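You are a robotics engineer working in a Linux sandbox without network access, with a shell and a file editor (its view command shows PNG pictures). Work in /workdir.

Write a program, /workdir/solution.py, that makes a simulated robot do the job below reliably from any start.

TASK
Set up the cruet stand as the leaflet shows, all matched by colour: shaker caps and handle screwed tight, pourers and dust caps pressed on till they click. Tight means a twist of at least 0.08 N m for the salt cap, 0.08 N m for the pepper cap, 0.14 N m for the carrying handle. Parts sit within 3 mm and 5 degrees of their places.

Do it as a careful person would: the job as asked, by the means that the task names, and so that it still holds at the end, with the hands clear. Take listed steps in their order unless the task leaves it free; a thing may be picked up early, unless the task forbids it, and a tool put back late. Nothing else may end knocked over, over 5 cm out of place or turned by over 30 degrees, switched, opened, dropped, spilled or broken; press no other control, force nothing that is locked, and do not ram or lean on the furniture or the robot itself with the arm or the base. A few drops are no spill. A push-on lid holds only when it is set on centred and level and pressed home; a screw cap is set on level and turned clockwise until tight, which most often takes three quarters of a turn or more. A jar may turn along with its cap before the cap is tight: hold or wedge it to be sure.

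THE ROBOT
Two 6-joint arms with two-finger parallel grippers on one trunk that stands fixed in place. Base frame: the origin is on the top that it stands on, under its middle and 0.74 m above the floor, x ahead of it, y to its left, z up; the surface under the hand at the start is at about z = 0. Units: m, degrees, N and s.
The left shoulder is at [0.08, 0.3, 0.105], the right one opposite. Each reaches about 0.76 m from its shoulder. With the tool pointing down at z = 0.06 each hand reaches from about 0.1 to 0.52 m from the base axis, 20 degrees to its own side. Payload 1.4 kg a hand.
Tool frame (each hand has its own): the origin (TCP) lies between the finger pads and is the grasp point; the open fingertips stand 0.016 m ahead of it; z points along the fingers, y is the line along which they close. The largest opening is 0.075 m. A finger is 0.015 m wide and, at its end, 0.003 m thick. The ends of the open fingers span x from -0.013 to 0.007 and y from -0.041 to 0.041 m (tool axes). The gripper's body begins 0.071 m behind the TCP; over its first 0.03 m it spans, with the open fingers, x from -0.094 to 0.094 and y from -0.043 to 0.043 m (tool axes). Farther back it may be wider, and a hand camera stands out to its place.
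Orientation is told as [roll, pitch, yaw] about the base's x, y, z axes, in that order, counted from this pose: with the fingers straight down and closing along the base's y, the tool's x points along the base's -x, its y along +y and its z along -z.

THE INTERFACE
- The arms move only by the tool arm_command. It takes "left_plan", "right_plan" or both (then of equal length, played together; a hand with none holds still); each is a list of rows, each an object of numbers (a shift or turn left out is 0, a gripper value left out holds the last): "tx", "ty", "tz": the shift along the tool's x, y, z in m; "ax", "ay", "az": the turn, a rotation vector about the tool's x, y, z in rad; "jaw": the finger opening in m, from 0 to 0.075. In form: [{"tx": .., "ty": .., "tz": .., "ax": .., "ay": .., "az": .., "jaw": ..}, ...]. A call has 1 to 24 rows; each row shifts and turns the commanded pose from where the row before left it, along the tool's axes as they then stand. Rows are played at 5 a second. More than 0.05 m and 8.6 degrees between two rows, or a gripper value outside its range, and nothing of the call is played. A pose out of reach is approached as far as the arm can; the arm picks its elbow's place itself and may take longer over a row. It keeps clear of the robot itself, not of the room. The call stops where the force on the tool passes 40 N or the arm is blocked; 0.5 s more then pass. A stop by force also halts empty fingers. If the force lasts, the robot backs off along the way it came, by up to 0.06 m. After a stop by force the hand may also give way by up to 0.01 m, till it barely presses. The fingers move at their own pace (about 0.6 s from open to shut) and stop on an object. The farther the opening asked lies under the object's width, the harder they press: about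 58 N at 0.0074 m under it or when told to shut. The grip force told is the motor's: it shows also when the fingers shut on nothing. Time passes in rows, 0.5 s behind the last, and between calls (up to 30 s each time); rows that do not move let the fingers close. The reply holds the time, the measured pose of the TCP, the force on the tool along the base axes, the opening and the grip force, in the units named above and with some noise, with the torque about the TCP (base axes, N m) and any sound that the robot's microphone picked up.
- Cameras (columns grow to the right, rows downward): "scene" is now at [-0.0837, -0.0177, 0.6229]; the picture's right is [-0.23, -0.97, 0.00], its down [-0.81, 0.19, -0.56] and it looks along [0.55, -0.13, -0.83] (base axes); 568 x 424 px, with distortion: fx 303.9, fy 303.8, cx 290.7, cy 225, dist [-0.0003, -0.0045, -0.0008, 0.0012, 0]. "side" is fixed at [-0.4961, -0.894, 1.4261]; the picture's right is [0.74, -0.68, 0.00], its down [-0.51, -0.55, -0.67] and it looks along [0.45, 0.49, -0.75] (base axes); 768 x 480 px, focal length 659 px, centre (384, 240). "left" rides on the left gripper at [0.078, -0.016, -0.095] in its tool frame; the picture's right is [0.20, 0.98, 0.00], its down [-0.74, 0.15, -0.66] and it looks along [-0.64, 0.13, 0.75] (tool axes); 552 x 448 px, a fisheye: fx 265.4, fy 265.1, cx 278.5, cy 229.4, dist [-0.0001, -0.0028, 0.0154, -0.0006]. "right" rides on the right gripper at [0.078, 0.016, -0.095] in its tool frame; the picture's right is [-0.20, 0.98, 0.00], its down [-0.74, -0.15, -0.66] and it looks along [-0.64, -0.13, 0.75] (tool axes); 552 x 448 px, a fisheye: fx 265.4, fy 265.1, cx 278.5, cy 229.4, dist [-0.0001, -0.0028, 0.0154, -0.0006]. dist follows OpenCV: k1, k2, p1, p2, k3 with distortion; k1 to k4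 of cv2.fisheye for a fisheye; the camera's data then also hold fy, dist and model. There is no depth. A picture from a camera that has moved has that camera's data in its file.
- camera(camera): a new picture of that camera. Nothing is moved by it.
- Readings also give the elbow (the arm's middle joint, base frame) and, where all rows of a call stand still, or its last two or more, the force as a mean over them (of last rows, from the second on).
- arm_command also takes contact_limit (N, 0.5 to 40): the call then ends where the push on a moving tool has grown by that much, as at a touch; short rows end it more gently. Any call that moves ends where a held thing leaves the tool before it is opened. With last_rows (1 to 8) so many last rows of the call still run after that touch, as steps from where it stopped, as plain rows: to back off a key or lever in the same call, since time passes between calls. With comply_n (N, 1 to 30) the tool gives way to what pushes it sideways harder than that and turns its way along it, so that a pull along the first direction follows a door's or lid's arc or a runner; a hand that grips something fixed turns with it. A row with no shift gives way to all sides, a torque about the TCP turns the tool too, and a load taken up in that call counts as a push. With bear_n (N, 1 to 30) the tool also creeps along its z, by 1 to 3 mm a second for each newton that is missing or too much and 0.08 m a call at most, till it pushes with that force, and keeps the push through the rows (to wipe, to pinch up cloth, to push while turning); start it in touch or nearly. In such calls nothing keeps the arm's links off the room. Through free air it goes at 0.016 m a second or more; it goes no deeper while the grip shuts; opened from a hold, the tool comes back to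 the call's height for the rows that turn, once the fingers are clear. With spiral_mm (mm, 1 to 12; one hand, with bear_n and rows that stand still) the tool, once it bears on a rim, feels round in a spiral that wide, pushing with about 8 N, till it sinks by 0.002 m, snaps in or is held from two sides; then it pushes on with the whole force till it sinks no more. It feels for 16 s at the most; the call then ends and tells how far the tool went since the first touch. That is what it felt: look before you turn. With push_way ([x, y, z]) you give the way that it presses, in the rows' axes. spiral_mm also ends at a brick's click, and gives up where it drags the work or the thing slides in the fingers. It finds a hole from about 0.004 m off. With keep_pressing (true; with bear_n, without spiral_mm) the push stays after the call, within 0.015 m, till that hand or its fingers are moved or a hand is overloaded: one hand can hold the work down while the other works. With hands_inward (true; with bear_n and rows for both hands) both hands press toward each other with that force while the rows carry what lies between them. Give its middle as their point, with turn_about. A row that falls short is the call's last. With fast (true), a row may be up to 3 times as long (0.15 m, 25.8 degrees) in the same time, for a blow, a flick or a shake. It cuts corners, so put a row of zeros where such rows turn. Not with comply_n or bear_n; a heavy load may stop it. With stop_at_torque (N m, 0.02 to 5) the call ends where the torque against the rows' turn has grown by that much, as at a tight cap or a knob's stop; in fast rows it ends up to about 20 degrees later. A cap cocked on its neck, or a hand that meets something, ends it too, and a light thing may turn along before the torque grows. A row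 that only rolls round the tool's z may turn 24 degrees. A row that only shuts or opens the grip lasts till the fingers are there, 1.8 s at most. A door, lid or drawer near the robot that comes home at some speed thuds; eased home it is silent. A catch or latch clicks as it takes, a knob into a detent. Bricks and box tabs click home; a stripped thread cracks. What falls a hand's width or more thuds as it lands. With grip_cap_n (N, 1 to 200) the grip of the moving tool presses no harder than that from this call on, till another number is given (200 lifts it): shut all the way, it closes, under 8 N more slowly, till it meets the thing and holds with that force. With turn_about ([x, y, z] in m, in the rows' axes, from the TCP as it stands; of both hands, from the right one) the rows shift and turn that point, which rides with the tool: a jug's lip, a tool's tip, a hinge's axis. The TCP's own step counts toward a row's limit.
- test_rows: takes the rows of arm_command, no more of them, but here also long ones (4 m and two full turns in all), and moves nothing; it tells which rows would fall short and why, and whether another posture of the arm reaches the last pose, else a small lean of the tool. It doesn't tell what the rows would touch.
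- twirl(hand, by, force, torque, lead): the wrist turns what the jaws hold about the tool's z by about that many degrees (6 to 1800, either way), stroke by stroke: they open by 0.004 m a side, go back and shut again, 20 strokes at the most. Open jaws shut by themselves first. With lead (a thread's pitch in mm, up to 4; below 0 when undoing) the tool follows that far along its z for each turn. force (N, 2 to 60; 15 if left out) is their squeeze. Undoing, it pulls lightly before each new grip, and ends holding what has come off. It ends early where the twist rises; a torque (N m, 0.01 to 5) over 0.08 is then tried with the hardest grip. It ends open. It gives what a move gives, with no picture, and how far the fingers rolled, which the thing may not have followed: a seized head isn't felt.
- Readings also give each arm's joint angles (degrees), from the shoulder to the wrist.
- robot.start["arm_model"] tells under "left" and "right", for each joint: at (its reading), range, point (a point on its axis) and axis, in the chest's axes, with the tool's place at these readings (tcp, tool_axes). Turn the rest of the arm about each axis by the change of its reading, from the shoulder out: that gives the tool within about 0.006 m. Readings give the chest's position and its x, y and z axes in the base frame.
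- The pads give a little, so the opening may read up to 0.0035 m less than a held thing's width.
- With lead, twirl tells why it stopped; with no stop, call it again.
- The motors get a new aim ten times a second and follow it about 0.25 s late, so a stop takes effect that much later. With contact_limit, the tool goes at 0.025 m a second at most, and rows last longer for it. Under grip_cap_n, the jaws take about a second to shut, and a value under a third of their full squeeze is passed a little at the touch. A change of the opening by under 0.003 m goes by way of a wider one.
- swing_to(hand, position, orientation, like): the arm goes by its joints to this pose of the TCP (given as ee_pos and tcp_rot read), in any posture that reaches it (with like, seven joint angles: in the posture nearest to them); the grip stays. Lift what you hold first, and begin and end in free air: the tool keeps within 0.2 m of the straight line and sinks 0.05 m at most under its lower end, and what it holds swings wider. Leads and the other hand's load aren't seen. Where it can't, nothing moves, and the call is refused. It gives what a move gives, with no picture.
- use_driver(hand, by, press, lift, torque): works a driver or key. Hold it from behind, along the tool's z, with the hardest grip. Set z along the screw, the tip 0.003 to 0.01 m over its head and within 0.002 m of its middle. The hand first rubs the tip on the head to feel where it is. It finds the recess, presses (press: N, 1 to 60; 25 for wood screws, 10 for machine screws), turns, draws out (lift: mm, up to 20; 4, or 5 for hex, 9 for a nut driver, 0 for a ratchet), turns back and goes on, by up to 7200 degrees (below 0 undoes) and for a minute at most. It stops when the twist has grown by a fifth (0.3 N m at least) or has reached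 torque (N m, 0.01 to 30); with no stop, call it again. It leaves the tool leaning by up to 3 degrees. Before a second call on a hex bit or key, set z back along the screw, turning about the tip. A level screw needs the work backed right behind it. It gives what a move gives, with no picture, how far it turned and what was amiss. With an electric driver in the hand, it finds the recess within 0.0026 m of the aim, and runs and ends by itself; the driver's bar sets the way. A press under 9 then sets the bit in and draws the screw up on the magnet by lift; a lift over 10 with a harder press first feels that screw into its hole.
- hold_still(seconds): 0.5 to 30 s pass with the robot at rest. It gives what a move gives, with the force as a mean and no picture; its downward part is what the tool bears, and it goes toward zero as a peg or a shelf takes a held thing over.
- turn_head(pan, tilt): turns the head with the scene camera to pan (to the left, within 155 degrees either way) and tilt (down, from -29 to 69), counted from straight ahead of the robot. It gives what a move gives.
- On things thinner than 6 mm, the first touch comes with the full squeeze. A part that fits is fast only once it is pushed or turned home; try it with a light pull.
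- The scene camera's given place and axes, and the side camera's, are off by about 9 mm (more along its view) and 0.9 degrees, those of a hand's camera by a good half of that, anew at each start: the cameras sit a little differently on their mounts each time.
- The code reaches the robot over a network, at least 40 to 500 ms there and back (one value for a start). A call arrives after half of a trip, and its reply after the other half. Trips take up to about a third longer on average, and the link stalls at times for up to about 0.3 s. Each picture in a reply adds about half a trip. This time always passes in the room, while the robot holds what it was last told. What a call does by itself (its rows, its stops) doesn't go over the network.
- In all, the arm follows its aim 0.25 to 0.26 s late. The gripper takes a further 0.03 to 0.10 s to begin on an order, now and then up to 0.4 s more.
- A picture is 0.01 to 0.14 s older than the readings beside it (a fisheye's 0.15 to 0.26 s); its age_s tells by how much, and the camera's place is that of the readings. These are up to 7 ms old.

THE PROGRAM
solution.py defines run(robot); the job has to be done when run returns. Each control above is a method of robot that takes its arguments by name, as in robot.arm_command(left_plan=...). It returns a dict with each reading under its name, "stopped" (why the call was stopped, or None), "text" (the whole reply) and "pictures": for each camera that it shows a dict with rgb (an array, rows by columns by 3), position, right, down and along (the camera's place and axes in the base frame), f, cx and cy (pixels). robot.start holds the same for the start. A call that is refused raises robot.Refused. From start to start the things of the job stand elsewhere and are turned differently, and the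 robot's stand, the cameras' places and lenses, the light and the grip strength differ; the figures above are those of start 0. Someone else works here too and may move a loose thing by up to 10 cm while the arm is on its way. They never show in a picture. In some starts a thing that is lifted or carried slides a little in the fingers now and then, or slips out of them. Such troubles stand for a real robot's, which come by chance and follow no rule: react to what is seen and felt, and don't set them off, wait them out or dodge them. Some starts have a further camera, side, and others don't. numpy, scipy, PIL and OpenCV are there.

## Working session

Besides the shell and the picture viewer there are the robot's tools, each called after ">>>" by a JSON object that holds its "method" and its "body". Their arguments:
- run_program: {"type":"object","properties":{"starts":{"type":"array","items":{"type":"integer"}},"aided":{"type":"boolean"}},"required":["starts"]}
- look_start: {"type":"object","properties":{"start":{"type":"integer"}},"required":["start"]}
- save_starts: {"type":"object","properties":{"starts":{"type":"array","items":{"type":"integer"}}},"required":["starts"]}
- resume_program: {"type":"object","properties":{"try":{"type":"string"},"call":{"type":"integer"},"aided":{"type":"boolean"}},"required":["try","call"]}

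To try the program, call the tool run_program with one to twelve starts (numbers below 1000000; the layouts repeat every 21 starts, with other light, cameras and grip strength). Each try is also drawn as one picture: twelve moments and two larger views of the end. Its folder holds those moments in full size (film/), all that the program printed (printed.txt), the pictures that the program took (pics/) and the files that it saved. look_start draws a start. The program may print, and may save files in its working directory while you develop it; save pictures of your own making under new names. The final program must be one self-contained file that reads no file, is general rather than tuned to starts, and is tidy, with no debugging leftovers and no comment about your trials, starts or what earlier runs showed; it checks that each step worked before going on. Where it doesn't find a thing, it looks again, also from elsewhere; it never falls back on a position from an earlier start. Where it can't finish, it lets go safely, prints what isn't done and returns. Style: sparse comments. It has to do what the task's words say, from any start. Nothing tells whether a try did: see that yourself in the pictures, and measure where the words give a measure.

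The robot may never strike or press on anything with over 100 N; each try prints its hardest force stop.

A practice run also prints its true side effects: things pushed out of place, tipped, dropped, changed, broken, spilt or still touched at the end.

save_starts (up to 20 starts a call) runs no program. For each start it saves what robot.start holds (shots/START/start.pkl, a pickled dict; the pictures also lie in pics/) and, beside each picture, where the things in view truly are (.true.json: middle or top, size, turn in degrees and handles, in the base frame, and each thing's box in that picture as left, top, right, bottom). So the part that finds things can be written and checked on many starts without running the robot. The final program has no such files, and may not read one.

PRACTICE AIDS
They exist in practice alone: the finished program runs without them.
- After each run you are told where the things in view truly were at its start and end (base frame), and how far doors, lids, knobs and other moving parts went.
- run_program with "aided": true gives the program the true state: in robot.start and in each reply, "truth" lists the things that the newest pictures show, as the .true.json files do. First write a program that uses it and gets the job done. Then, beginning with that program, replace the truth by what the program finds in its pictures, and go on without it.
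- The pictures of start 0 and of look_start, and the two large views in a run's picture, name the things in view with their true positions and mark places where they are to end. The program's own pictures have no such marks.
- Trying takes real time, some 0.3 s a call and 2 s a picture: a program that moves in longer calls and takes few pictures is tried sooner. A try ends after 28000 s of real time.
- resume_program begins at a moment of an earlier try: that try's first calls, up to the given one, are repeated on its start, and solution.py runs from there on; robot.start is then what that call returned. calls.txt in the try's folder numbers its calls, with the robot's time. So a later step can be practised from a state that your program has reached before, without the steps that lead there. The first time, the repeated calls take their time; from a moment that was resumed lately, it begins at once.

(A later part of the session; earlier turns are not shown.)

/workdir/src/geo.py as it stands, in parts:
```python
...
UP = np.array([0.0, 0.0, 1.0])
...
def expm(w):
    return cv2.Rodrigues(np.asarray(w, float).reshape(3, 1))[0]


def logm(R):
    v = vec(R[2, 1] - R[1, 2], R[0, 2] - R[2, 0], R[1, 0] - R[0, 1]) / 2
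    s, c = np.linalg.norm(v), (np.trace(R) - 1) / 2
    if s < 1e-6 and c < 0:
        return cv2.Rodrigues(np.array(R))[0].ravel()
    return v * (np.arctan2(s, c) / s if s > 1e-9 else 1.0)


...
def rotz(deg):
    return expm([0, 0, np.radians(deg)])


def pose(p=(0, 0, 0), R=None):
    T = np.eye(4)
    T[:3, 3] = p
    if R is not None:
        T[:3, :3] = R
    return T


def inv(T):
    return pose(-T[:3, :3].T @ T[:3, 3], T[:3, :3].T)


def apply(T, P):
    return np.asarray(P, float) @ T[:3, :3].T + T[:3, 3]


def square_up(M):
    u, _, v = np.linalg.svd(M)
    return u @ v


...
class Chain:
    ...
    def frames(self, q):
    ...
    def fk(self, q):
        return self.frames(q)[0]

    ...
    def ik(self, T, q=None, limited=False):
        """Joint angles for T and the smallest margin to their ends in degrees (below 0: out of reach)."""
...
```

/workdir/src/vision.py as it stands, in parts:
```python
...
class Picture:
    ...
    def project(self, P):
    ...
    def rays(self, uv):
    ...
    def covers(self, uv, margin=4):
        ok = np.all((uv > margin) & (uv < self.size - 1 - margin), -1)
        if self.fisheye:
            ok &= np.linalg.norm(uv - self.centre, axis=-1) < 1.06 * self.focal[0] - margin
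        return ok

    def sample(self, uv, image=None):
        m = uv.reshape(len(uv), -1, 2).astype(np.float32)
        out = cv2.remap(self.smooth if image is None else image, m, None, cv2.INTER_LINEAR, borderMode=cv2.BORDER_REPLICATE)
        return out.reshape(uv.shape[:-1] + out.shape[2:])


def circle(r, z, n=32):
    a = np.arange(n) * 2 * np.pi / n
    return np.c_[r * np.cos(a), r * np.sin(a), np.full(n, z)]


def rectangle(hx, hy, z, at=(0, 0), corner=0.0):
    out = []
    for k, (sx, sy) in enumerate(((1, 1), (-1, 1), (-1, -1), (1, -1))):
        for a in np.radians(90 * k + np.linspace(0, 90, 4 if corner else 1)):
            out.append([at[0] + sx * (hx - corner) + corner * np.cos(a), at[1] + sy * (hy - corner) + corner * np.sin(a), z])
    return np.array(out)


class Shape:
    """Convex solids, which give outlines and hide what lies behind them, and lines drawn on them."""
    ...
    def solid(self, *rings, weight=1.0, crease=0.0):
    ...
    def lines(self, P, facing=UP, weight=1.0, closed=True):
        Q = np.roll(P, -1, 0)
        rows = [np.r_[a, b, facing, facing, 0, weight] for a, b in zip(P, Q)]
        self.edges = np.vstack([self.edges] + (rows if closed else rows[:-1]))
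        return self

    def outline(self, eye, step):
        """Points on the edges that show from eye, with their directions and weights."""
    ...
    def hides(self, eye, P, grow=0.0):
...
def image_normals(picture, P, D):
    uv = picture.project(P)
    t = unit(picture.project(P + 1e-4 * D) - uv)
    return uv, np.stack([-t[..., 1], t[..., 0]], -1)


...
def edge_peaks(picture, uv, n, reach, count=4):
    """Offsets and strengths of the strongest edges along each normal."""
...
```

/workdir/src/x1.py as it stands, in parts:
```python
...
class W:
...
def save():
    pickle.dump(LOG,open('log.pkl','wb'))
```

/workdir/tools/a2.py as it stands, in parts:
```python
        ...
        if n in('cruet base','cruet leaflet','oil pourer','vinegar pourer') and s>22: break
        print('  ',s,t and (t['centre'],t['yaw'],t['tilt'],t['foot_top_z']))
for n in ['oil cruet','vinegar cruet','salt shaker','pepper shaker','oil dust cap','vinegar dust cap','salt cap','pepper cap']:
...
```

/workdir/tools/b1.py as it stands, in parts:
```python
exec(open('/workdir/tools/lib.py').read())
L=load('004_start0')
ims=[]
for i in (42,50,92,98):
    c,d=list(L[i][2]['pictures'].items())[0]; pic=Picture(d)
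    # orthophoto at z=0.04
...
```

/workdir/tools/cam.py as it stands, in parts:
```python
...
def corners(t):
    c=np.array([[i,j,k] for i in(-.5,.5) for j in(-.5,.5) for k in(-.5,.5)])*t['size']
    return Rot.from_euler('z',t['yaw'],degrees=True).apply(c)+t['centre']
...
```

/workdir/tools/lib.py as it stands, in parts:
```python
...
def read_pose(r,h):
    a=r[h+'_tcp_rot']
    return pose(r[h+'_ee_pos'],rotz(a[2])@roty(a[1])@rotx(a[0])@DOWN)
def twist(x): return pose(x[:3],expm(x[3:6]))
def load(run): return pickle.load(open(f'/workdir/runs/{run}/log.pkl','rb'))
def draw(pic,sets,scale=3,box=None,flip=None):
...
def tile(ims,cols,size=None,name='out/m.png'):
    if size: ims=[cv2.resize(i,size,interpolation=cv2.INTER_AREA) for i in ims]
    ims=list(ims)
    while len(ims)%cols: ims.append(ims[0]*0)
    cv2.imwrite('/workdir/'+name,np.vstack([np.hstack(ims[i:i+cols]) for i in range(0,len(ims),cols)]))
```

View /workdir/out/m.png

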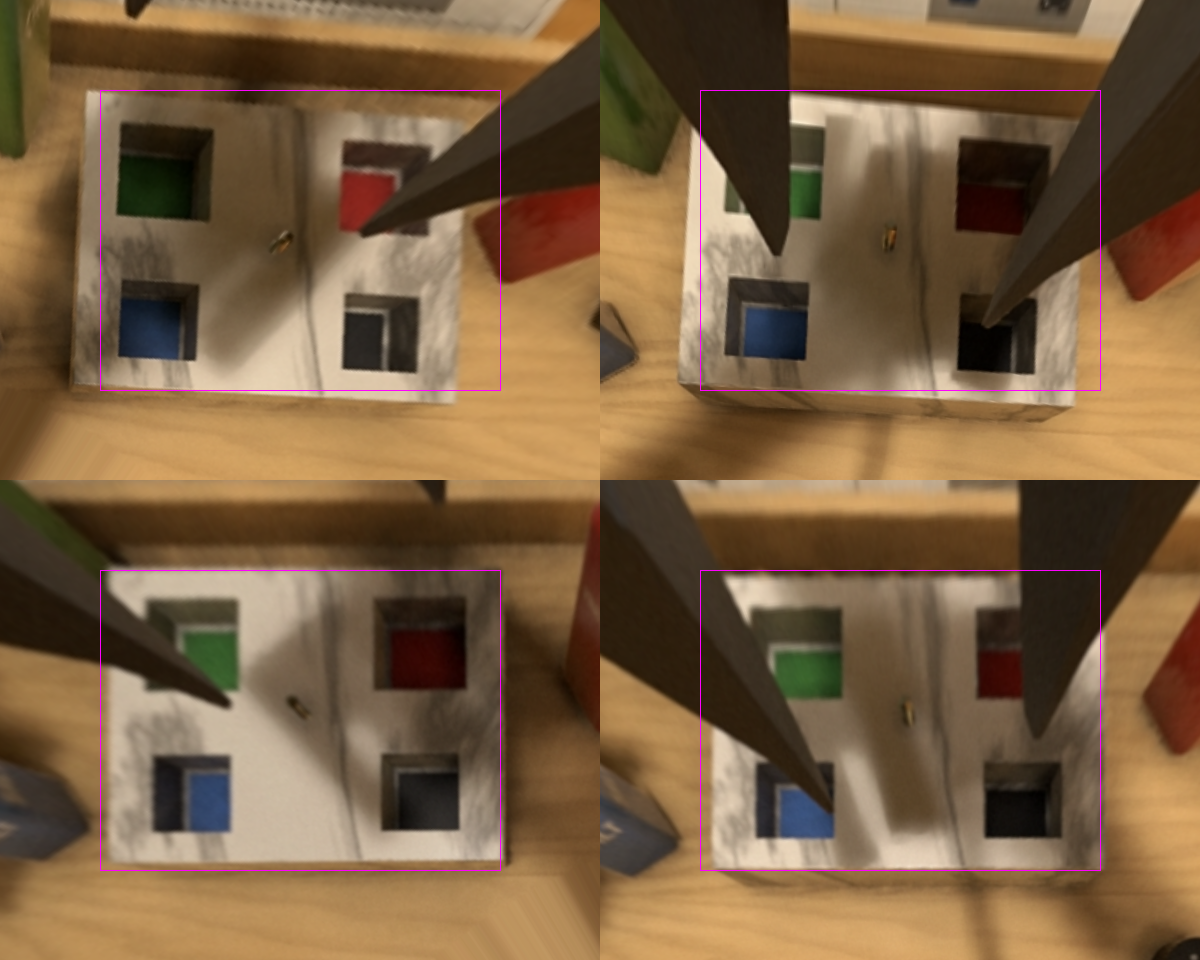

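```bash
cd /workdir; cat >> src/vision.py <<'E'


def coarse_shift(picture, uv, n, w, reach):
    """The shift of the whole outline in the picture that lays it on the most edges."""
    gx, gy = [cv2.Sobel(cv2.GaussianBlur(picture.rgb, (0, 0), 1.3), -1, *d, scale=1 / 8) for d in ((1, 0), (0, 1))]
    shifts = np.mgrid[-reach:reach + 1:2, -reach:reach + 1:2].reshape(2, -1).T
    at = uv[:, None] + shifts
    g = picture.sample(at, gx) * n[:, None, :1] + picture.sample(at, gy) * n[:, None, 1:]
    g = np.sqrt(np.mean(g * g, -1))
    score = w @ (g / (g + 4))
    return shifts[np.argmax(score)]
E
cat > tools/fitlib.py <<'E'
exec(open('/workdir/tools/lib.py').read())
def gmask(hand):
    import os
    f=f'/workdir/out/mask_{hand}.npy'
    if not os.path.exists(f):
        L=load('004_start0'); S=np.array([e[2]['pictures'][hand]['rgb'].max(2) for e in L[:112] if hand in e[2].get('pictures',{})])
        m=(np.percentile(S,93,axis=0)<105).astype(np.uint8); m[:200]=0
        n,lab=cv2.connectedComponents(cv2.morphologyEx(m,cv2.MORPH_OPEN,np.ones((3,3))))
        m=(np.percentile(S,93,axis=0)<105).astype(np.uint8); m=cv2.dilate(m,np.ones((9,9)))
        np.save(f,m)
    return np.load(f)
def points(pic,Tc,scene,k,mask=None,step=3):
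    sh,To=scene[k]; eye=apply(inv(To),Tc[:3,3]); d=np.linalg.norm(eye-sh.corners.mean(0))
    P,D,w=sh.outline(eye,step*d/pic.focal[0])
    Pw=apply(To,P); keep=np.ones(len(P),bool)
    for j,(s2,T2) in scene.items():
        if j!=k: keep&=~s2.hides(apply(inv(T2),Tc[:3,3]),apply(inv(T2),Pw),0.001)
    Pc=apply(inv(Tc),Pw); uv=pic.project(Pc); keep&=pic.covers(uv)&(Pc[:,2]>0)
    if mask is not None and len(P): keep&=pic.sample(uv[:,None],mask.astype(np.float32))[:,0]<0.5
    return P[keep],D[keep],w[keep]
def pick(off,st,pred,sig):
    sc=st/(st+6)*np.exp(-0.5*((off-pred[:,None])/sig)**2); j=sc.argmax(1); i=np.arange(len(j))
    return off[i,j],sc[i,j]
def fitcam(pic,Tc,scene,keys,mask,reaches=(16,8,4,3),coarse=0):
    def gather():
        A=[];B=[];W=[]
        for k in keys:
            P,D,w=points(pic,Tc,scene,k,mask); To=scene[k][1]; A.append(apply(To,P)); B.append(D@To[:3,:3].T); W.append(w)
        return np.vstack(A),np.vstack(B),np.concatenate(W)
    if coarse:
        P,D,w=gather()
        if len(P)<30: return None
        uv,n=image_normals(pic,apply(inv(Tc),P),D@Tc[:3,:3]); s=coarse_shift(pic,uv,n,w,coarse)
        a,b=pic.rays(uv.mean(0)),pic.rays(uv.mean(0)+s); Tc=Tc@pose(R=expm(np.cross(b,a)))
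    for reach in reaches:
        P,D,w=gather()
        if len(P)<30: return None
        Pc=apply(inv(Tc),P); uv,n=image_normals(pic,Pc,D@Tc[:3,:3]); off,st=edge_peaks(pic,uv,n,reach)
        J=np.stack([np.sum((pic.project(apply(inv(twist(e*1e-5)),Pc))-uv)*n,1)/1e-5 for e in np.eye(6)],1)
        x=np.zeros(6)
        for sig in np.geomspace(reach/2,max(0.6,reach/8),6):
            o,c=pick(off,st,J@x,sig); c=c*w
            H=J.T@(J*c[:,None]); x=np.linalg.solve(H+np.diag([1e4]*3+[3e2]*3)*(reach/4)**2*0.3,J.T@(c*o))
        Tc=Tc@twist(x)
    r=o-J@x
    return Tc,H,c.sum()/w.sum(),np.sqrt(np.sum(c*r*r)/c.sum()),len(P)
def base_shape(g):
    h,cx,cy,ca,sx,sy,sa=g
    s=Shape().solid(rectangle(.075,.1,0),rectangle(.075,.1,h),crease=1)
    for sg in(1,-1):
        s.lines(rectangle(ca,ca,h,(cx,sg*cy))); s.lines(rectangle(sa,sa,h,(sx,sg*sy)))
    return s
def bottle(a,h1,h2,h3,r,ri,c=0.003):
    s=Shape().solid(rectangle(a,a,0,corner=c),rectangle(a,a,h1,corner=c),circle(r,h2))
    s.solid(circle(r,h2),circle(r,h3),crease=0.7).lines(circle(ri,h3),weight=0.7)
    return s
def cyl(r,h): return Shape().solid(circle(r,0),circle(r,h),crease=0.5)
def truepose(t): return pose([*t['centre'][:2],t['foot_top_z'][0]],rotz(t['yaw']))
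def fitshape(views,make,g,key,scene,free_pose=True,reaches=(6,4,3,2,2),names=None):
    """views: (pic,Tc,mask); optimises the shape numbers and x,y,yaw"""
    g=np.array(g,float); To=scene[key][1]
    for reach in reaches:
        scene[key]=(make(g),To); Js=[];Os=[];Ss=[];Ws=[]
        pert=[make(g+1e-4*e) for e in np.eye(len(g))]
        for pic,Tc,mask in views:
            P,D,w=points(pic,Tc,scene,key,mask,2)
            if len(P)<8: continue
            M=inv(Tc)@To; uv,n=image_normals(pic,apply(M,P),D@M[:3,:3].T); off,st=edge_peaks(pic,uv,n,reach)
            cols=[]; eye=inv(M)[:3,3]; d=np.linalg.norm(eye-P.mean(0))
            from scipy.spatial import cKDTree
            for s2 in pert:
                P2,D2,_=s2.outline(eye,0.3*d/pic.focal[0]); u2,n2=image_normals(pic,apply(M,P2),D2@M[:3,:3].T)
                j=cKDTree(u2).query(uv)[1]; cs=np.sum(n2[j]*n,1)
                cols.append(np.clip(np.where(np.abs(cs)>0.97,np.sum((u2[j]-uv)*n2[j],1)/np.where(np.abs(cs)>0.5,cs,1),0)/1e-4,-600/d,600/d))
            for e in np.eye(6)[[0,1,5]]: cols.append(np.sum((pic.project(apply(M@twist(e*1e-5),P))-uv)*n,1)/1e-5*free_pose)
            Js.append(np.stack(cols,1));Os.append(off);Ss.append(st);Ws.append(w)
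        J,off,st,w=np.vstack(Js),np.vstack(Os),np.vstack(Ss),np.concatenate(Ws); x=np.zeros(J.shape[1])
        for sig in np.geomspace(reach/2,max(0.6,reach/6),6):
            o,c=pick(off,st,J@x,sig); c=c*w; H=J.T@(J*c[:,None])+np.diag([1e6]*(len(g)+2)+[1e3]); x=np.linalg.solve(H,J.T@(c*o))
        g=g+x[:len(g)]; To=To@twist(np.r_[x[-3:-1],0,0,0,x[-1]])
    r=o-J@x; scene[key]=(make(g),To)
    print(key,(g*1000).round(2),'at',(To[:3,3]*1000).round(1),'yaw %.1f'%np.degrees(np.arctan2(To[1,0],To[0,0])),'rms %.2f q %.2f n %d'%(np.sqrt(np.sum(c*r*r)/c.sum()),c.sum()/w.sum(),len(r)))
    return g
def overlay(pic,Tc,scene,keys,mask=None,**k):
    sets=[]
    for key in keys:
        P,D,w=points(pic,Tc,scene,key,mask); sets.append((pic.project(apply(inv(Tc)@scene[key][1],P)),(255,0,255)))
    return draw(pic,sets,**k)
E
cat > tools/b2.py <<'E'
exec(open('/workdir/tools/fitlib.py').read())
L=load('004_start0'); T={t['name']:t for t in L[0][2]['truth']}
gb=[0.028,0.037,0.058,0.0235,-0.04,0.058,0.0195]; gc=[.023,.085,.102,.118,.012,.009]; gs=[.019,.044,.056,.07,.014,.011]
scene={'base':(base_shape(gb),pose([.407,-.038,.012]))}
for k in('oil cruet','vinegar cruet'): scene[k]=(bottle(*gc),truepose(T[k]))
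for k in('salt shaker','pepper shaker'): scene[k]=(bottle(*gs),truepose(T[k]))
for k in('oil dust cap','vinegar dust cap'): scene[k]=(cyl(.0075,.021),truepose(T[k]))
scene['salt cap']=(cyl(.0175,.016),truepose(T['salt cap']))
V={}
for i,e in enumerate(L):
    if 0<i and e[0]=='camera' and e[1]['camera']!='scene':
        h=e[1]['camera']; pic=Picture(e[2]['pictures'][h]); V[i]=[pic,pic.given,gmask(h),h]
for it in range(4):
    for i,v in V.items():
        r=fitcam(v[0],v[1],scene,list(scene),v[2],*([(16,10,6,4,3),30] if it==0 else [(6,3,2)]))
        if r: v[1]=r[0]; v[4:]=r[1:]
    good=[v[:3] for i,v in V.items() if len(v)>4 and v[5]>0.4 and i<112]
    print(it,len(good),len(V))
    gb=fitshape(good,base_shape,gb,'base',scene,False)
    for k in('oil cruet','vinegar cruet'): gc=fitshape(good,lambda g:bottle(*g),gc,k,scene)
    for k in('salt shaker','pepper shaker'): gs=fitshape(good,lambda g:bottle(*g),gs,k,scene)
    for k in('oil dust cap','vinegar dust cap'): fitshape(good,lambda g:cyl(*g),[.0075,.021],k,scene)
    fitshape(good,lambda g:cyl(*g),[.0175,.016],'salt cap',scene)
for i,v in V.items():
    if len(v)>4 and i<112:
        E=inv(v[0].given)@v[1]; print(i,v[3],((v[1]-v[0].given)[:3,3]*1000).round(1),np.degrees(logm(v[1][:3,:3]@v[0].given[:3,:3].T)).round(2),'q %.2f rms %.2f n %d'%tuple(v[5:]))
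pickle.dump(({i:(v[1],v[3],*v[4:]) for i,v in V.items()},{k:s[1] for k,s in scene.items()}),open('out/b2.pkl','wb'))
tile([overlay(V[i][0],V[i][1],scene,list(scene),V[i][2],scale=2) for i in(24,44,70,92)],2,(883,717))
E
time python3 tools/b2.py
```

```text
0 34 104
base [ 28.04  35.9   58.06  23.58 -40.02  57.97  19.57] at [407. -38.  12.] yaw 0.0 rms 0.31 q 0.61 n 15171
oil cruet [ 22.35  85.99 100.53 117.66  12.6    7.69] at [490.5 109.2  12. ] yaw 72.3 rms 0.47 q 0.44 n 4626
vinegar cruet [ 22.14  85.66 100.29 117.6   12.82   8.03] at [ 438.3 -201.8   12. ] yaw 30.8 rms 0.45 q 0.42 n 2475
salt shaker [18.23 47.06 57.85 69.69 13.32 10.01] at [360.8 124.3  12. ] yaw -58.0 rms 0.49 q 0.38 n 3497
pepper shaker [17.47 47.36 57.09 70.51 11.89 11.46] at [ 395.7 -271.7   12. ] yaw 58.3 rms 0.44 q 0.48 n 2094
oil dust cap [ 6.78 21.1 ] at [313.  208.6  12. ] yaw 168.3 rms 0.47 q 0.37 n 487
vinegar dust cap [ 6.78 19.79] at [ 323.6 -286.6   12. ] yaw 15.7 rms 0.40 q 0.57 n 464
salt cap [17.42 15.87] at [224.9 160.   12. ] yaw -128.8 rms 0.35 q 0.50 n 856
1 48 104
base [ 28.    35.79  58.08  23.52 -40.02  58.04  19.57] at [407. -38.  12.] yaw 0.0 rms 0.31 q 0.61 n 21060
oil cruet [ 22.16  85.88 100.35 117.62  12.62   7.78] at [490.7 109.1  12. ] yaw 72.4 rms 0.43 q 0.49 n 5097
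vinegar cruet [ 22.04  85.6  100.25 117.47  12.61   8.12] at [ 438.2 -201.6   12. ] yaw 30.4 rms 0.46 q 0.41 n 4526
salt shaker [17.96 47.81 57.57 70.64 13.   10.59] at [360.9 124.2  12. ] yaw -58.0 rms 0.48 q 0.38 n 4401
pepper shaker [17.6  47.35 56.58 70.35 11.74 11.37] at [ 396.1 -271.9   12. ] yaw 60.4 rms 0.43 q 0.48 n 4181
oil dust cap [ 6.69 20.67] at [313.  208.6  12. ] yaw 169.2 rms 0.39 q 0.51 n 644
vinegar dust cap [ 6.82 19.48] at [ 323.7 -286.6   12. ] yaw 15.9 rms 0.30 q 0.61 n 866
salt cap [17.37 15.94] at [224.8 160.1  12. ] yaw -128.8 rms 0.34 q 0.59 n 1081
2 49 104
base [ 27.95  35.79  58.08  23.51 -40.01  58.04  19.57] at [407. -38.  12.] yaw 0.0 rms 0.31 q 0.61 n 21066
oil cruet [ 22.12  85.85 100.28 117.57  12.65   7.75] at [490.8 109.2  12. ] yaw 72.3 rms 0.42 q 0.51 n 5095
vinegar cruet [ 21.95  85.66 100.2  117.38  12.49   8.08] at [ 438.2 -201.5   12. ] yaw 30.1 rms 0.45 q 0.42 n 4783
salt shaker [17.93 47.85 57.59 70.51 13.05 10.48] at [361.  124.2  12. ] yaw -58.1 rms 0.47 q 0.39 n 4395
pepper shaker [17.63 47.32 56.42 70.32 11.72 11.41] at [ 396.2 -272.    12. ] yaw 60.7 rms 0.42 q 0.48 n 4318
oil dust cap [ 6.71 20.47] at [313.  208.5  12. ] yaw 169.1 rms 0.36 q 0.53 n 644
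vinegar dust cap [ 6.87 19.25] at [ 323.7 -286.8   12. ] yaw 16.0 rms 0.30 q 0.62 n 870
salt cap [17.34 15.93] at [224.8 160.2  12. ] yaw -128.9 rms 0.33 q 0.60 n 1073
3 49 104
base [ 27.89  35.79  58.08  23.5  -39.99  58.04  19.57] at [407. -38.  12.] yaw 0.0 rms 0.31 q 0.61 n 21075
oil cruet [ 22.11  85.79 100.21 117.48  12.66   7.77] at [490.9 109.2  12. ] yaw 72.3 rms 0.41 q 0.51 n 5083
vinegar cruet [ 21.91  85.6  100.16 117.36  12.48   8.06] at [ 438.2 -201.5   12. ] yaw 30.0 rms 0.45 q 0.42 n 4777
salt shaker [17.94 47.66 57.73 70.12 13.22 10.19] at [361.1 124.2  12. ] yaw -58.0 rms 0.45 q 0.41 n 4391
pepper shaker [17.65 47.16 56.29 70.26 11.73 11.41] at [ 396.3 -272.1   12. ] yaw 60.7 rms 0.41 q 0.49 n 4314
oil dust cap [ 6.72 20.39] at [313.  208.6  12. ] yaw 169.0 rms 0.36 q 0.54 n 645
vinegar dust cap [ 6.88 19.19] at [ 323.6 -286.9   12. ] yaw 16.0 rms 0.30 q 0.61 n 857
salt cap [17.34 15.9 ] at [224.8 160.2  12. ] yaw -129.2 rms 0.33 q 0.60 n 1078
2 left [ 3.2 -4.8  3.8] [-1.62 -1.62  2.51] q 0.60 rms 0.33 n 282
4 right [-5.   7.3  4.2] [-0.1  -0.52 -0.11] q 0.49 rms 0.37 n 528
6 left [ 0.9 -5.6 -0. ] [-1.54 -1.85  2.91] q 0.62 rms 0.32 n 442
8 left [-2.2 -7.9 -0.1] [-1.5  -1.05  3.17] q 0.57 rms 0.36 n 557
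10 left [-3.4 -6.7  0. ] [-1.49 -1.    2.95] q 0.51 rms 0.36 n 571
12 left [-3.8 -7.2 -0. ] [-1.5  -0.89  2.91] q 0.49 rms 0.35 n 437
14 left [-6.8 -6.6  1.6] [-2.08 -0.64  2.79] q 0.51 rms 0.37 n 374
16 left [-1.9 -6.9  1.2] [-2.1  -1.49  2.2 ] q 0.62 rms 0.33 n 488
18 left [-3.1 -6.1  2.3] [-2.14 -1.07  2.23] q 0.62 rms 0.35 n 509
20 left [-3.3 -7.6 -1.8] [-1.77 -1.57  3.22] q 0.53 rms 0.36 n 571
22 left [-6.1 -6.1  2. ] [-1.81 -0.51  2.73] q 0.51 rms 0.39 n 576
24 left [-8.4 -5.6  3.9] [-2.05 -0.06  2.05] q 0.55 rms 0.37 n 532
26 left [-2.6 -7.8  1.2] [-2.28 -1.47  2.  ] q 0.56 rms 0.36 n 696
28 left [-4.7 -5.3  4.7] [-2.09 -0.86  2.28] q 0.57 rms 0.38 n 541
30 left [-4.  -6.7  1.5] [-2.1  -1.03  2.73] q 0.58 rms 0.34 n 677
32 left [ 2.4 -5.1  4.3] [-1.99 -1.18  2.16] q 0.63 rms 0.30 n 200
34 left [2.9 0.8 0.7] [-1.93 -2.11  1.54] q 0.61 rms 0.31 n 91
36 left [-1.2 -1.8 -1.8] [-3.21 -2.4   2.36] q 0.61 rms 0.29 n 85
38 left [ 2.2 -4.1  3.7] [-1.96 -1.71  2.77] q 0.61 rms 0.33 n 176
40 left [-3.6 -9.1  2. ] [-1.93 -0.93  2.61] q 0.56 rms 0.32 n 845
42 left [-5.4 -8.7  0.2] [-1.87 -0.62  2.74] q 0.55 rms 0.34 n 871
44 left [-4.9 -8.2 -0.6] [-1.67 -0.56  2.75] q 0.61 rms 0.35 n 836
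46 left [-7.1 -6.8 -1.3] [-1.74 -0.53  2.97] q 0.61 rms 0.34 n 671
48 left [-5.6 -6.4  1. ] [-1.76  0.15  2.23] q 0.57 rms 0.35 n 861
50 left [ 0.4 -7.8 -1.1] [-1.77 -0.74  2.63] q 0.57 rms 0.35 n 889
52 left [-10.4  -5.8  -2.4] [-1.57 -0.17  3.37] q 0.54 rms 0.35 n 765
54 left [-6.9 -9.6  1.9] [-1.95 -0.04  2.04] q 0.57 rms 0.34 n 747
56 left [-1.9 -8.   2.6] [-1.96 -1.2   2.36] q 0.59 rms 0.33 n 703
58 right [-3.2  6.4  5. ] [-0.22 -0.25 -0.41] q 0.52 rms 0.38 n 535
60 right [-3.7  7.1  5.8] [-0.17  0.1  -0.89] q 0.49 rms 0.43 n 440
62 right [-5.2  6.2  4.8] [-0.13  0.18 -0.51] q 0.49 rms 0.44 n 407
64 right [-4.1  7.3  4.2] [-0.08 -0.17 -0.19] q 0.47 rms 0.42 n 397
66 right [-3.5  7.8  4.7] [-0.18 -0.29 -0.28] q 0.50 rms 0.41 n 506
68 right [-3.5  5.4  3.3] [ 0.01 -0.13 -0.18] q 0.46 rms 0.41 n 533
70 right [-6.9  4.8  3.2] [-0.22 -0.48 -0.76] q 0.48 rms 0.40 n 760
72 right [-1.9  6.4  1.5] [0.42 0.23 0.09] q 0.44 rms 0.42 n 286
74 right [-7.3  8.7 -5.9] [ 1.73 -4.97 -0.07] q 0.24 rms 0.51 n 269
76 right [-3.1  6.1  3.1] [ 0.24 -0.52  0.19] q 0.46 rms 0.41 n 423
78 right [1.8 5.8 4. ] [ 0.14 -0.28  0.19] q 0.44 rms 0.44 n 248
80 right [-13.2   8.7   6.6] [-4.04 -3.82  6.4 ] q 0.38 rms 0.39 n 68
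88 right [-2.6  7.   5.3] [-0.21  0.13 -0.68] q 0.50 rms 0.43 n 426
90 right [-7.2  4.1  3.3] [-0.35 -0.36 -0.66] q 0.50 rms 0.37 n 790
92 right [-6.4  2.5  2.5] [-0.14 -0.36 -0.42] q 0.52 rms 0.34 n 851
94 right [-6.6  2.2  2.6] [-0.23 -0.13 -0.4 ] q 0.50 rms 0.36 n 785
96 right [-7.4  1.5  1.7] [-0.76  0.05 -0.12] q 0.54 rms 0.36 n 837
98 right [-2.7  5.3  2.3] [-0.27 -0.37 -0.15] q 0.49 rms 0.39 n 829
100 right [-6.7 -0.2  2.7] [-0.13 -0.14 -0.54] q 0.52 rms 0.33 n 654
102 right [-7.8  2.9  3.2] [-0.42 -0.17  0.06] q 0.50 rms 0.40 n 854
105 left [-10.8  -2.9   4.6] [-1.59  0.62  1.66] q 0.58 rms 0.35 n 686
108 left [-11.1  -2.9   4.7] [-1.6   0.63  1.71] q 0.58 rms 0.35 n 685
109 right [-7.9  1.6  2.9] [-0.55 -0.05 -0.18] q 0.52 rms 0.38 n 698
real	1m8.801s
user	1m13.079s
sys	0m1.578s
```

View /workdir/out/m.png

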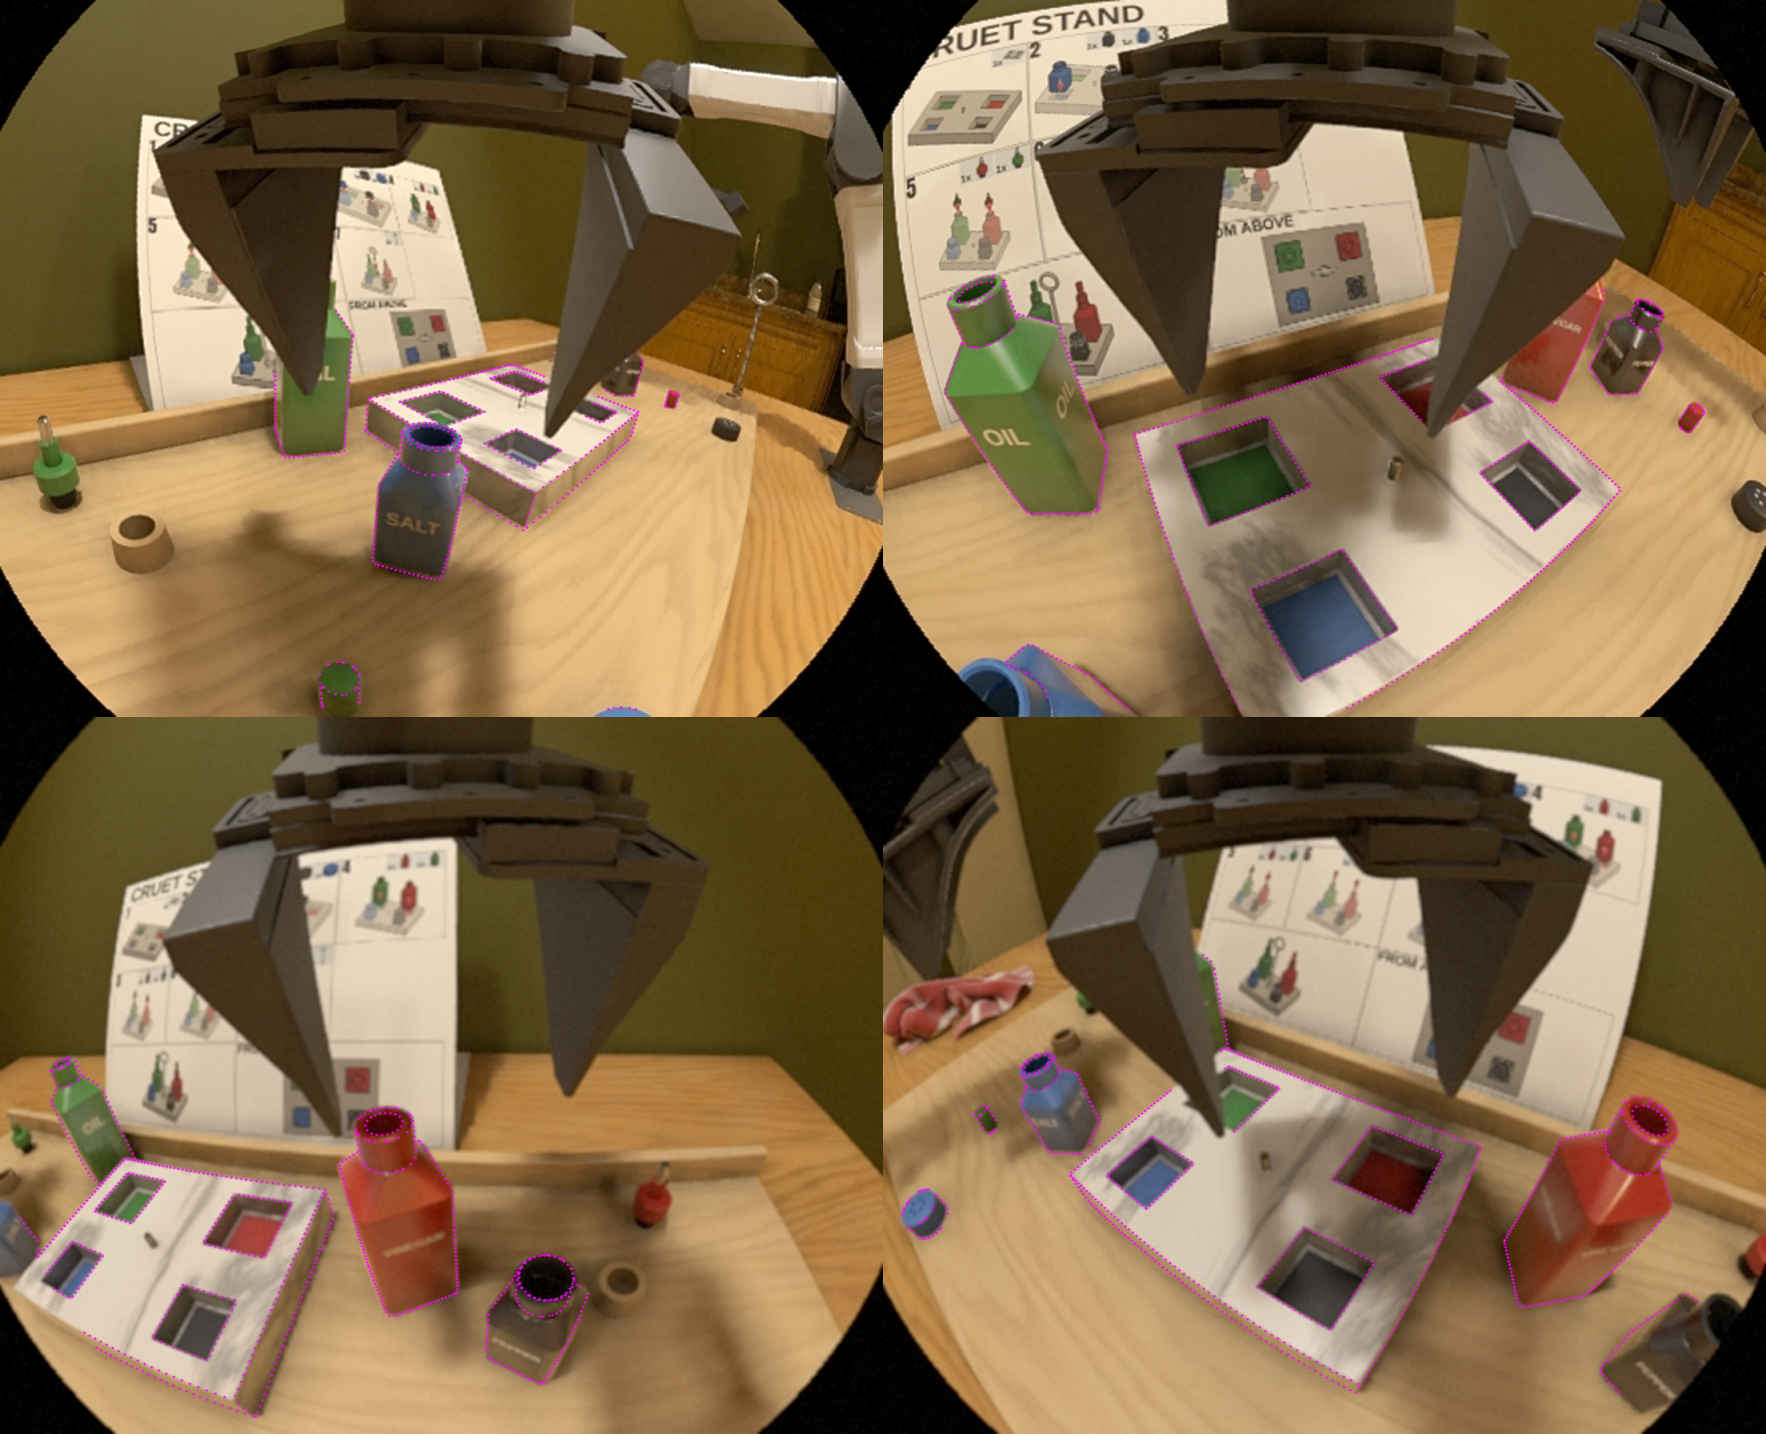

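```bash
cd /workdir; cat > tools/b3.py <<'E'
exec(open('/workdir/tools/fitlib.py').read())
L=load('004_start0'); V,S=pickle.load(open('out/b2.pkl','rb')); st=L[0][2]
chest=pose(st['chest position'],np.array(st['chest axes']).T)
for h in('left','right'):
    ch=Chain(st['arm_model'][h],chest); data=[]; last=st; errs=[]; mounts=[]
    for i,e in enumerate(L):
        if 'left_ee_pos' in e[2]:
            last=e[2]; q=np.radians(last[h+'_joint angles'])[ch.JOINTS]; F=ch.fk(q); M=read_pose(last,h); errs.append(np.r_[(F-M)[:3,3]*1000,np.degrees(logm(F[:3,:3]@M[:3,:3].T))])
        if i in V and V[i][1]==h and len(V[i])>2 and V[i][3]>0.42 and V[i][5]>350:
            g=Picture(e[2]['pictures'][h]).given; mounts.append(inv(M)@g); data.append((i,g,V[i][0],V[i][2],q,e[3][h]))
    print(h,'fk-read',np.mean(errs,0),np.std(errs,0))
    M0=np.mean(mounts,0); M0[:3,:3]=square_up(M0[:3,:3]); print(M0,np.std(mounts,0)[:3,3]*1000)
    Q=[ch.ik(d[1]@inv(M0),d[4])[0] for d in data]; QC=[ch.ik(d[5],d[4])[0] for d in data]
    def grav(q):
        T,p,a=ch.frames(q); 
        com=[(p[1]+p[2])/2,(p[2]+p[3])/2,p[3],p[4],apply(T,[-0.035,0,-0.11])]; m=[1.3,1.0,0.4,0.4,0.7]
        return np.array([sum(m[k]*9.81*np.cross(com[k]-p[j],-UP)@a[j] for k in range(max(j-1,0),5)) for j in range(6)])
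    G=[grav(q) for q in Q]
    def res(x,mode,full=False):
        o=[]
        for d,q,qc,g in zip(data,Q,QC,G):
            dq=x[:6].copy()
            if mode>=1: dq+=x[12:18]*g
            if mode>=2: dq+=x[18:24]*np.tanh((qc-q)/0.002)
            if mode>=3: dq+=x[24:30]*np.tanh(g/0.05)
            E=inv(d[2])@ch.fk(q+dq)@M0@twist(x[6:12]); e=np.r_[E[:3,3],logm(E[:3,:3])]
            C=np.linalg.inv(d[3])*1.0+np.diag([0.0002**2]*3+[0.001**2]*3)
            o.append(e*[1000,1000,1000,57.3,57.3,57.3] if full else np.linalg.cholesky(np.linalg.inv(C)).T@e)
        return np.array(o) if full else np.r_[np.ravel(o),x[:6]/0.04,x[6:9]/0.004,x[9:12]/0.007,x[12:18]/0.01,x[18:]/0.01]
    for mode in range(4):
        r=least_squares(res,np.zeros(30),args=(mode,),loss='soft_l1'); R=res(r.x,mode,True)
        print(mode,len(data),'cost %.0f'%r.cost,'res',R.std(0)); print('   off',np.degrees(r.x[:6]),'mount',r.x[6:9]*1000,np.degrees(r.x[9:12]),'\n   flex',np.degrees(r.x[12:18]),'lash',np.degrees(r.x[18:24]),'glash',np.degrees(r.x[24:]))
    if h=='left':
        R=res(least_squares(res,np.zeros(30),args=(1,),loss='soft_l1').x,1,True)
        for d,q,qc,e in list(zip(data,Q,QC,R))[::2]: print(d[0],np.degrees(q).round(1),np.degrees(qc-q).round(2),e.round(2))
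E
python3 tools/b3.py
```

```text
left fk-read [-0.189  0.129  0.009  0.001  0.005  0.012] [0.19  0.171 0.247 0.039 0.055 0.048]
[[ 0.203 -0.738 -0.643  0.077]
 [ 0.979  0.153  0.133 -0.016]
 [ 0.    -0.657  0.754 -0.095]
 [ 0.     0.     0.     1.   ]] [0.13  0.295 0.167]
0 49 cost 686 res [2.052 2.201 1.132 0.218 0.337 0.356]
   off [ 0.296 -0.226  0.52  -0.876 -0.308  2.865] mount [ 0.174  4.11  -1.981] [-0.985 -0.479 -0.709] 
   flex [0. 0. 0. 0. 0. 0.] lash [0. 0. 0. 0. 0. 0.] glash [0. 0. 0. 0. 0. 0.]
1 49 cost 464 res [1.318 1.25  1.094 0.352 0.288 0.156]
   off [-0.128 -2.325  6.205 -1.596 -0.666  2.626] mount [-2.391  2.533  1.661] [-0.355 -0.189 -0.182] 
   flex [-0.     0.134 -0.953  1.475 -0.109 -0.029] lash [0. 0. 0. 0. 0. 0.] glash [0. 0. 0. 0. 0. 0.]
2 49 cost 450 res [1.525 1.307 1.057 0.375 0.263 0.152]
   off [-0.073 -2.068  6.153 -1.705 -0.565  2.681] mount [-2.127  3.227  1.169] [-0.478 -0.319 -0.301] 
   flex [ 0.     0.128 -0.952  1.309  0.208 -0.022] lash [-0.088  0.097  0.117 -0.171 -0.135 -0.077] glash [0. 0. 0. 0. 0. 0.]
3 49 cost 442 res [1.405 1.306 1.059 0.351 0.254 0.14 ]
   off [-0.094 -2.016  5.935 -0.918 -0.513  2.67 ] mount [-2.404  2.923  2.232] [-0.663 -0.376 -0.337] 
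   flex [-0.     0.127 -0.949  1.445 -1.529 -0.016] lash [-0.067  0.096  0.107 -0.177 -0.152 -0.063] glash [-0.    -0.096  0.137 -0.558  0.403 -0.4  ]
6 [10.   9.1 87.1 80.8 89.3  0.4] [ 0.44 -1.21  0.58  0.61  0.75  0.02] [-1.96 -0.92 -0.38  0.23  0.05  0.31]
10 [ 25.9   2.8 112.4  66.   89.4  -4.3] [ 0.26 -0.77  0.47 -0.89  0.62  0.47] [-0.4  -0.95  1.95 -0.39 -0.13  0.13]
14 [ 34.2 -22.6 138.4  46.6  89.2  -3.5] [-0.14 -2.76  2.74 -2.33 -1.19 -2.11] [ 0.91  0.12  3.75 -0.37 -0.57 -0.08]
18 [ 18.9  -9.4 129.5  41.4  89.8  -1.3] [-0.58 -1.3   1.87 -2.16 -0.32 -0.21] [-1.18 -0.2   1.95 -0.16  0.08 -0.07]
22 [ 24.8   4.1 102.9  57.3  83.5 -22. ] [ 0.56 -3.26  2.89 -2.23 -1.65 -1.27] [-0.19  0.79  1.12 -0.2  -0.41 -0.01]
26 [ 16.9  15.9  78.2  72.3  86.5 -13.2] [-0.53 -1.19  1.06 -0.78 -0.03  0.01] [-0.01  0.7  -0.37  0.69  0.53 -0.14]
30 [ 21.1  35.   51.1  76.1  83.8 -20.8] [ 0.61 -1.47  1.49 -0.73 -1.53 -1.2 ] [-0.45  1.23  0.52  1.03 -0.43 -0.13]
42 [39.7 37.  47.3 83.7 89.7 -3.6] [ 0.51 -2.68  3.42 -1.67 -0.73 -1.08] [ 2.35  2.04  0.58  0.72 -0.3  -0.1 ]
46 [ 42.8  51.4  36.2  82.2  87.9 -15.2] [ 0.84 -2.72  6.27 -3.9  -0.94 -0.9 ] [ 1.83  3.2   1.07  0.77 -0.62 -0.18]
50 [46.2 48.8 39.9 86.5 91.8 26.7] [ 0.95 -2.86  5.29 -2.95  0.92  0.28] [-0.34  2.43 -0.38  0.58  0.23  0.13]
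54 [42.5 16.9 73.9 71.8 88.2 -2.7] [ 0.22 -3.33  2.62 -1.94  0.97  0.53] [ 4.06  1.43 -0.53 -0.01  0.18 -0.37]
105 [ 20.2  -6.1  97.8  69.2  50.3 -61.6] [-0.96 -1.6   1.71  0.85 -2.24 -2.19] [ 0.46 -0.06 -0.07  0.04 -0.01 -0.16]
216 [ 12.7  -9.7 107.6  54.5  96.3  11.6] [-0.75 -2.6   2.52 -2.63 -0.43 -1.52] [-0.62 -0.7  -0.49 -0.27  0.24  0.05]
221 [ 12.8  -9.7 107.7  54.5  96.2  11.4] [-0.66 -3.09  2.65 -2.01 -0.75 -1.56] [-0.87 -1.35 -0.72 -0.28  0.07  0.1 ]
226 [ 12.7  -9.7 107.8  54.5  96.2  11.4] [-0.74 -2.83  2.6  -2.08 -0.83 -1.5 ] [-0.96 -0.87 -0.7  -0.22  0.11  0.04]
231 [ 12.9 -10.6 108.5  53.9  96.2  11.4] [-0.7  -3.15  2.82 -2.65 -1.42 -1.38] [-1.68 -1.12 -0.96 -0.25  0.04  0.05]
236 [ 14.5 -10.5 108.5  52.9  96.1  11. ] [-0.28 -2.07  0.99 -0.32 -1.43 -1.7 ] [-1.75 -0.89 -0.71 -0.11 -0.13  0.07]
241 [ 14.6 -10.5 108.4  53.5  96.2  11. ] [-0.84 -1.47  1.25 -0.76 -0.8  -1.11] [-0.51 -0.05 -0.42 -0.11  0.27  0.02]
246 [ 14.5 -10.5 108.4  53.5  96.4  11.1] [-1.23 -1.37  0.81 -0.66 -0.55 -1.03] [-0.8  -0.83 -0.09 -0.16  0.37 -0.02]
251 [ 13.8 -10.5 108.4  53.5  96.4  11.1] [-1.37 -1.51  0.56 -1.13 -1.08 -0.92] [-0.85 -0.79 -0.08 -0.22  0.35 -0.05]
256 [ 14.1 -10.4 108.3  53.5  96.3  11.2] [-0.54 -2.69  1.25 -0.69 -0.99 -0.57] [-1.69 -1.08 -0.59 -0.16 -0.02 -0.04]
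261 [ 13.2  -9.8 108.1  54.6  96.3  11.1] [-1.58 -1.61  0.77 -0.2  -1.78 -2.34] [-0.55 -0.12 -0.66 -0.09  0.21  0.02]
266 [ 11.7  -9.8 108.1  55.3  96.5  10.5] [-1.04 -1.44  1.18 -1.02 -0.24 -1.51] [-0.61 -0.41 -1.44 -0.24  0.42  0.17]
271 [ 11.9  -9.7 108.   55.2  97.1  10.6] [-0.88 -1.85  1.69 -1.31 -1.02 -1.  ] [-1.34 -0.47 -1.46 -0.23  0.24  0.2 ]
276 [ 12.   -9.8 108.1  55.2  97.1  10.9] [-0.48 -1.82  1.72 -1.35 -0.77 -0.66] [-1.56 -0.84 -1.58 -0.24  0.11  0.15]
right fk-read [-0.177  0.099  0.046 -0.004 -0.003 -0.003] [0.202 0.207 0.232 0.045 0.055 0.052]
[[-0.202 -0.739 -0.643  0.078]
 [ 0.979 -0.152 -0.133  0.016]
 [ 0.    -0.657  0.754 -0.095]
 [ 0.     0.     0.     1.   ]] [0.184 0.216 0.163]
0 43 cost 304 res [0.853 0.61  0.792 0.201 0.221 0.208]
   off [-0.186  0.781 -0.247 -0.137  0.302  0.008] mount [ 7.049  0.905 -8.538] [-0.226  0.151  0.019] 
   flex [0. 0. 0. 0. 0. 0.] lash [0. 0. 0. 0. 0. 0.] glash [0. 0. 0. 0. 0. 0.]
1 43 cost 295 res [0.753 0.476 0.8   0.191 0.219 0.191]
   off [-0.208 -0.109 -0.588 -0.219  0.274 -0.011] mount [ 7.356  0.326 -6.371] [-0.08   0.097 -0.023] 
   flex [0.    0.054 0.103 0.375 0.146 0.006] lash [0. 0. 0. 0. 0. 0.] glash [0. 0. 0. 0. 0. 0.]
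2 43 cost 165 res [0.562 0.424 0.785 0.177 0.138 0.154]
   off [ 0.026 -0.178 -0.533  0.05   0.404  0.183] mount [ 6.17   0.138 -5.229] [-0.228  0.109 -0.   ] 
   flex [0.    0.06  0.076 0.373 0.453 0.009] lash [-0.166 -0.042 -0.006 -0.034 -0.109 -0.079] glash [0. 0. 0. 0. 0. 0.]
3 43 cost 162 res [0.561 0.424 0.78  0.17  0.142 0.153]
   off [ 0.057 -0.154 -0.65   0.548  0.455  0.218] mount [ 5.988 -0.151 -5.25 ] [-0.152  0.152  0.033] 
   flex [-0.     0.058  0.089  0.449  0.008  0.007] lash [-0.167 -0.041 -0.006 -0.034 -0.101 -0.078] glash [ 0.    -0.01  -0.039 -0.517  0.235  0.153]
```

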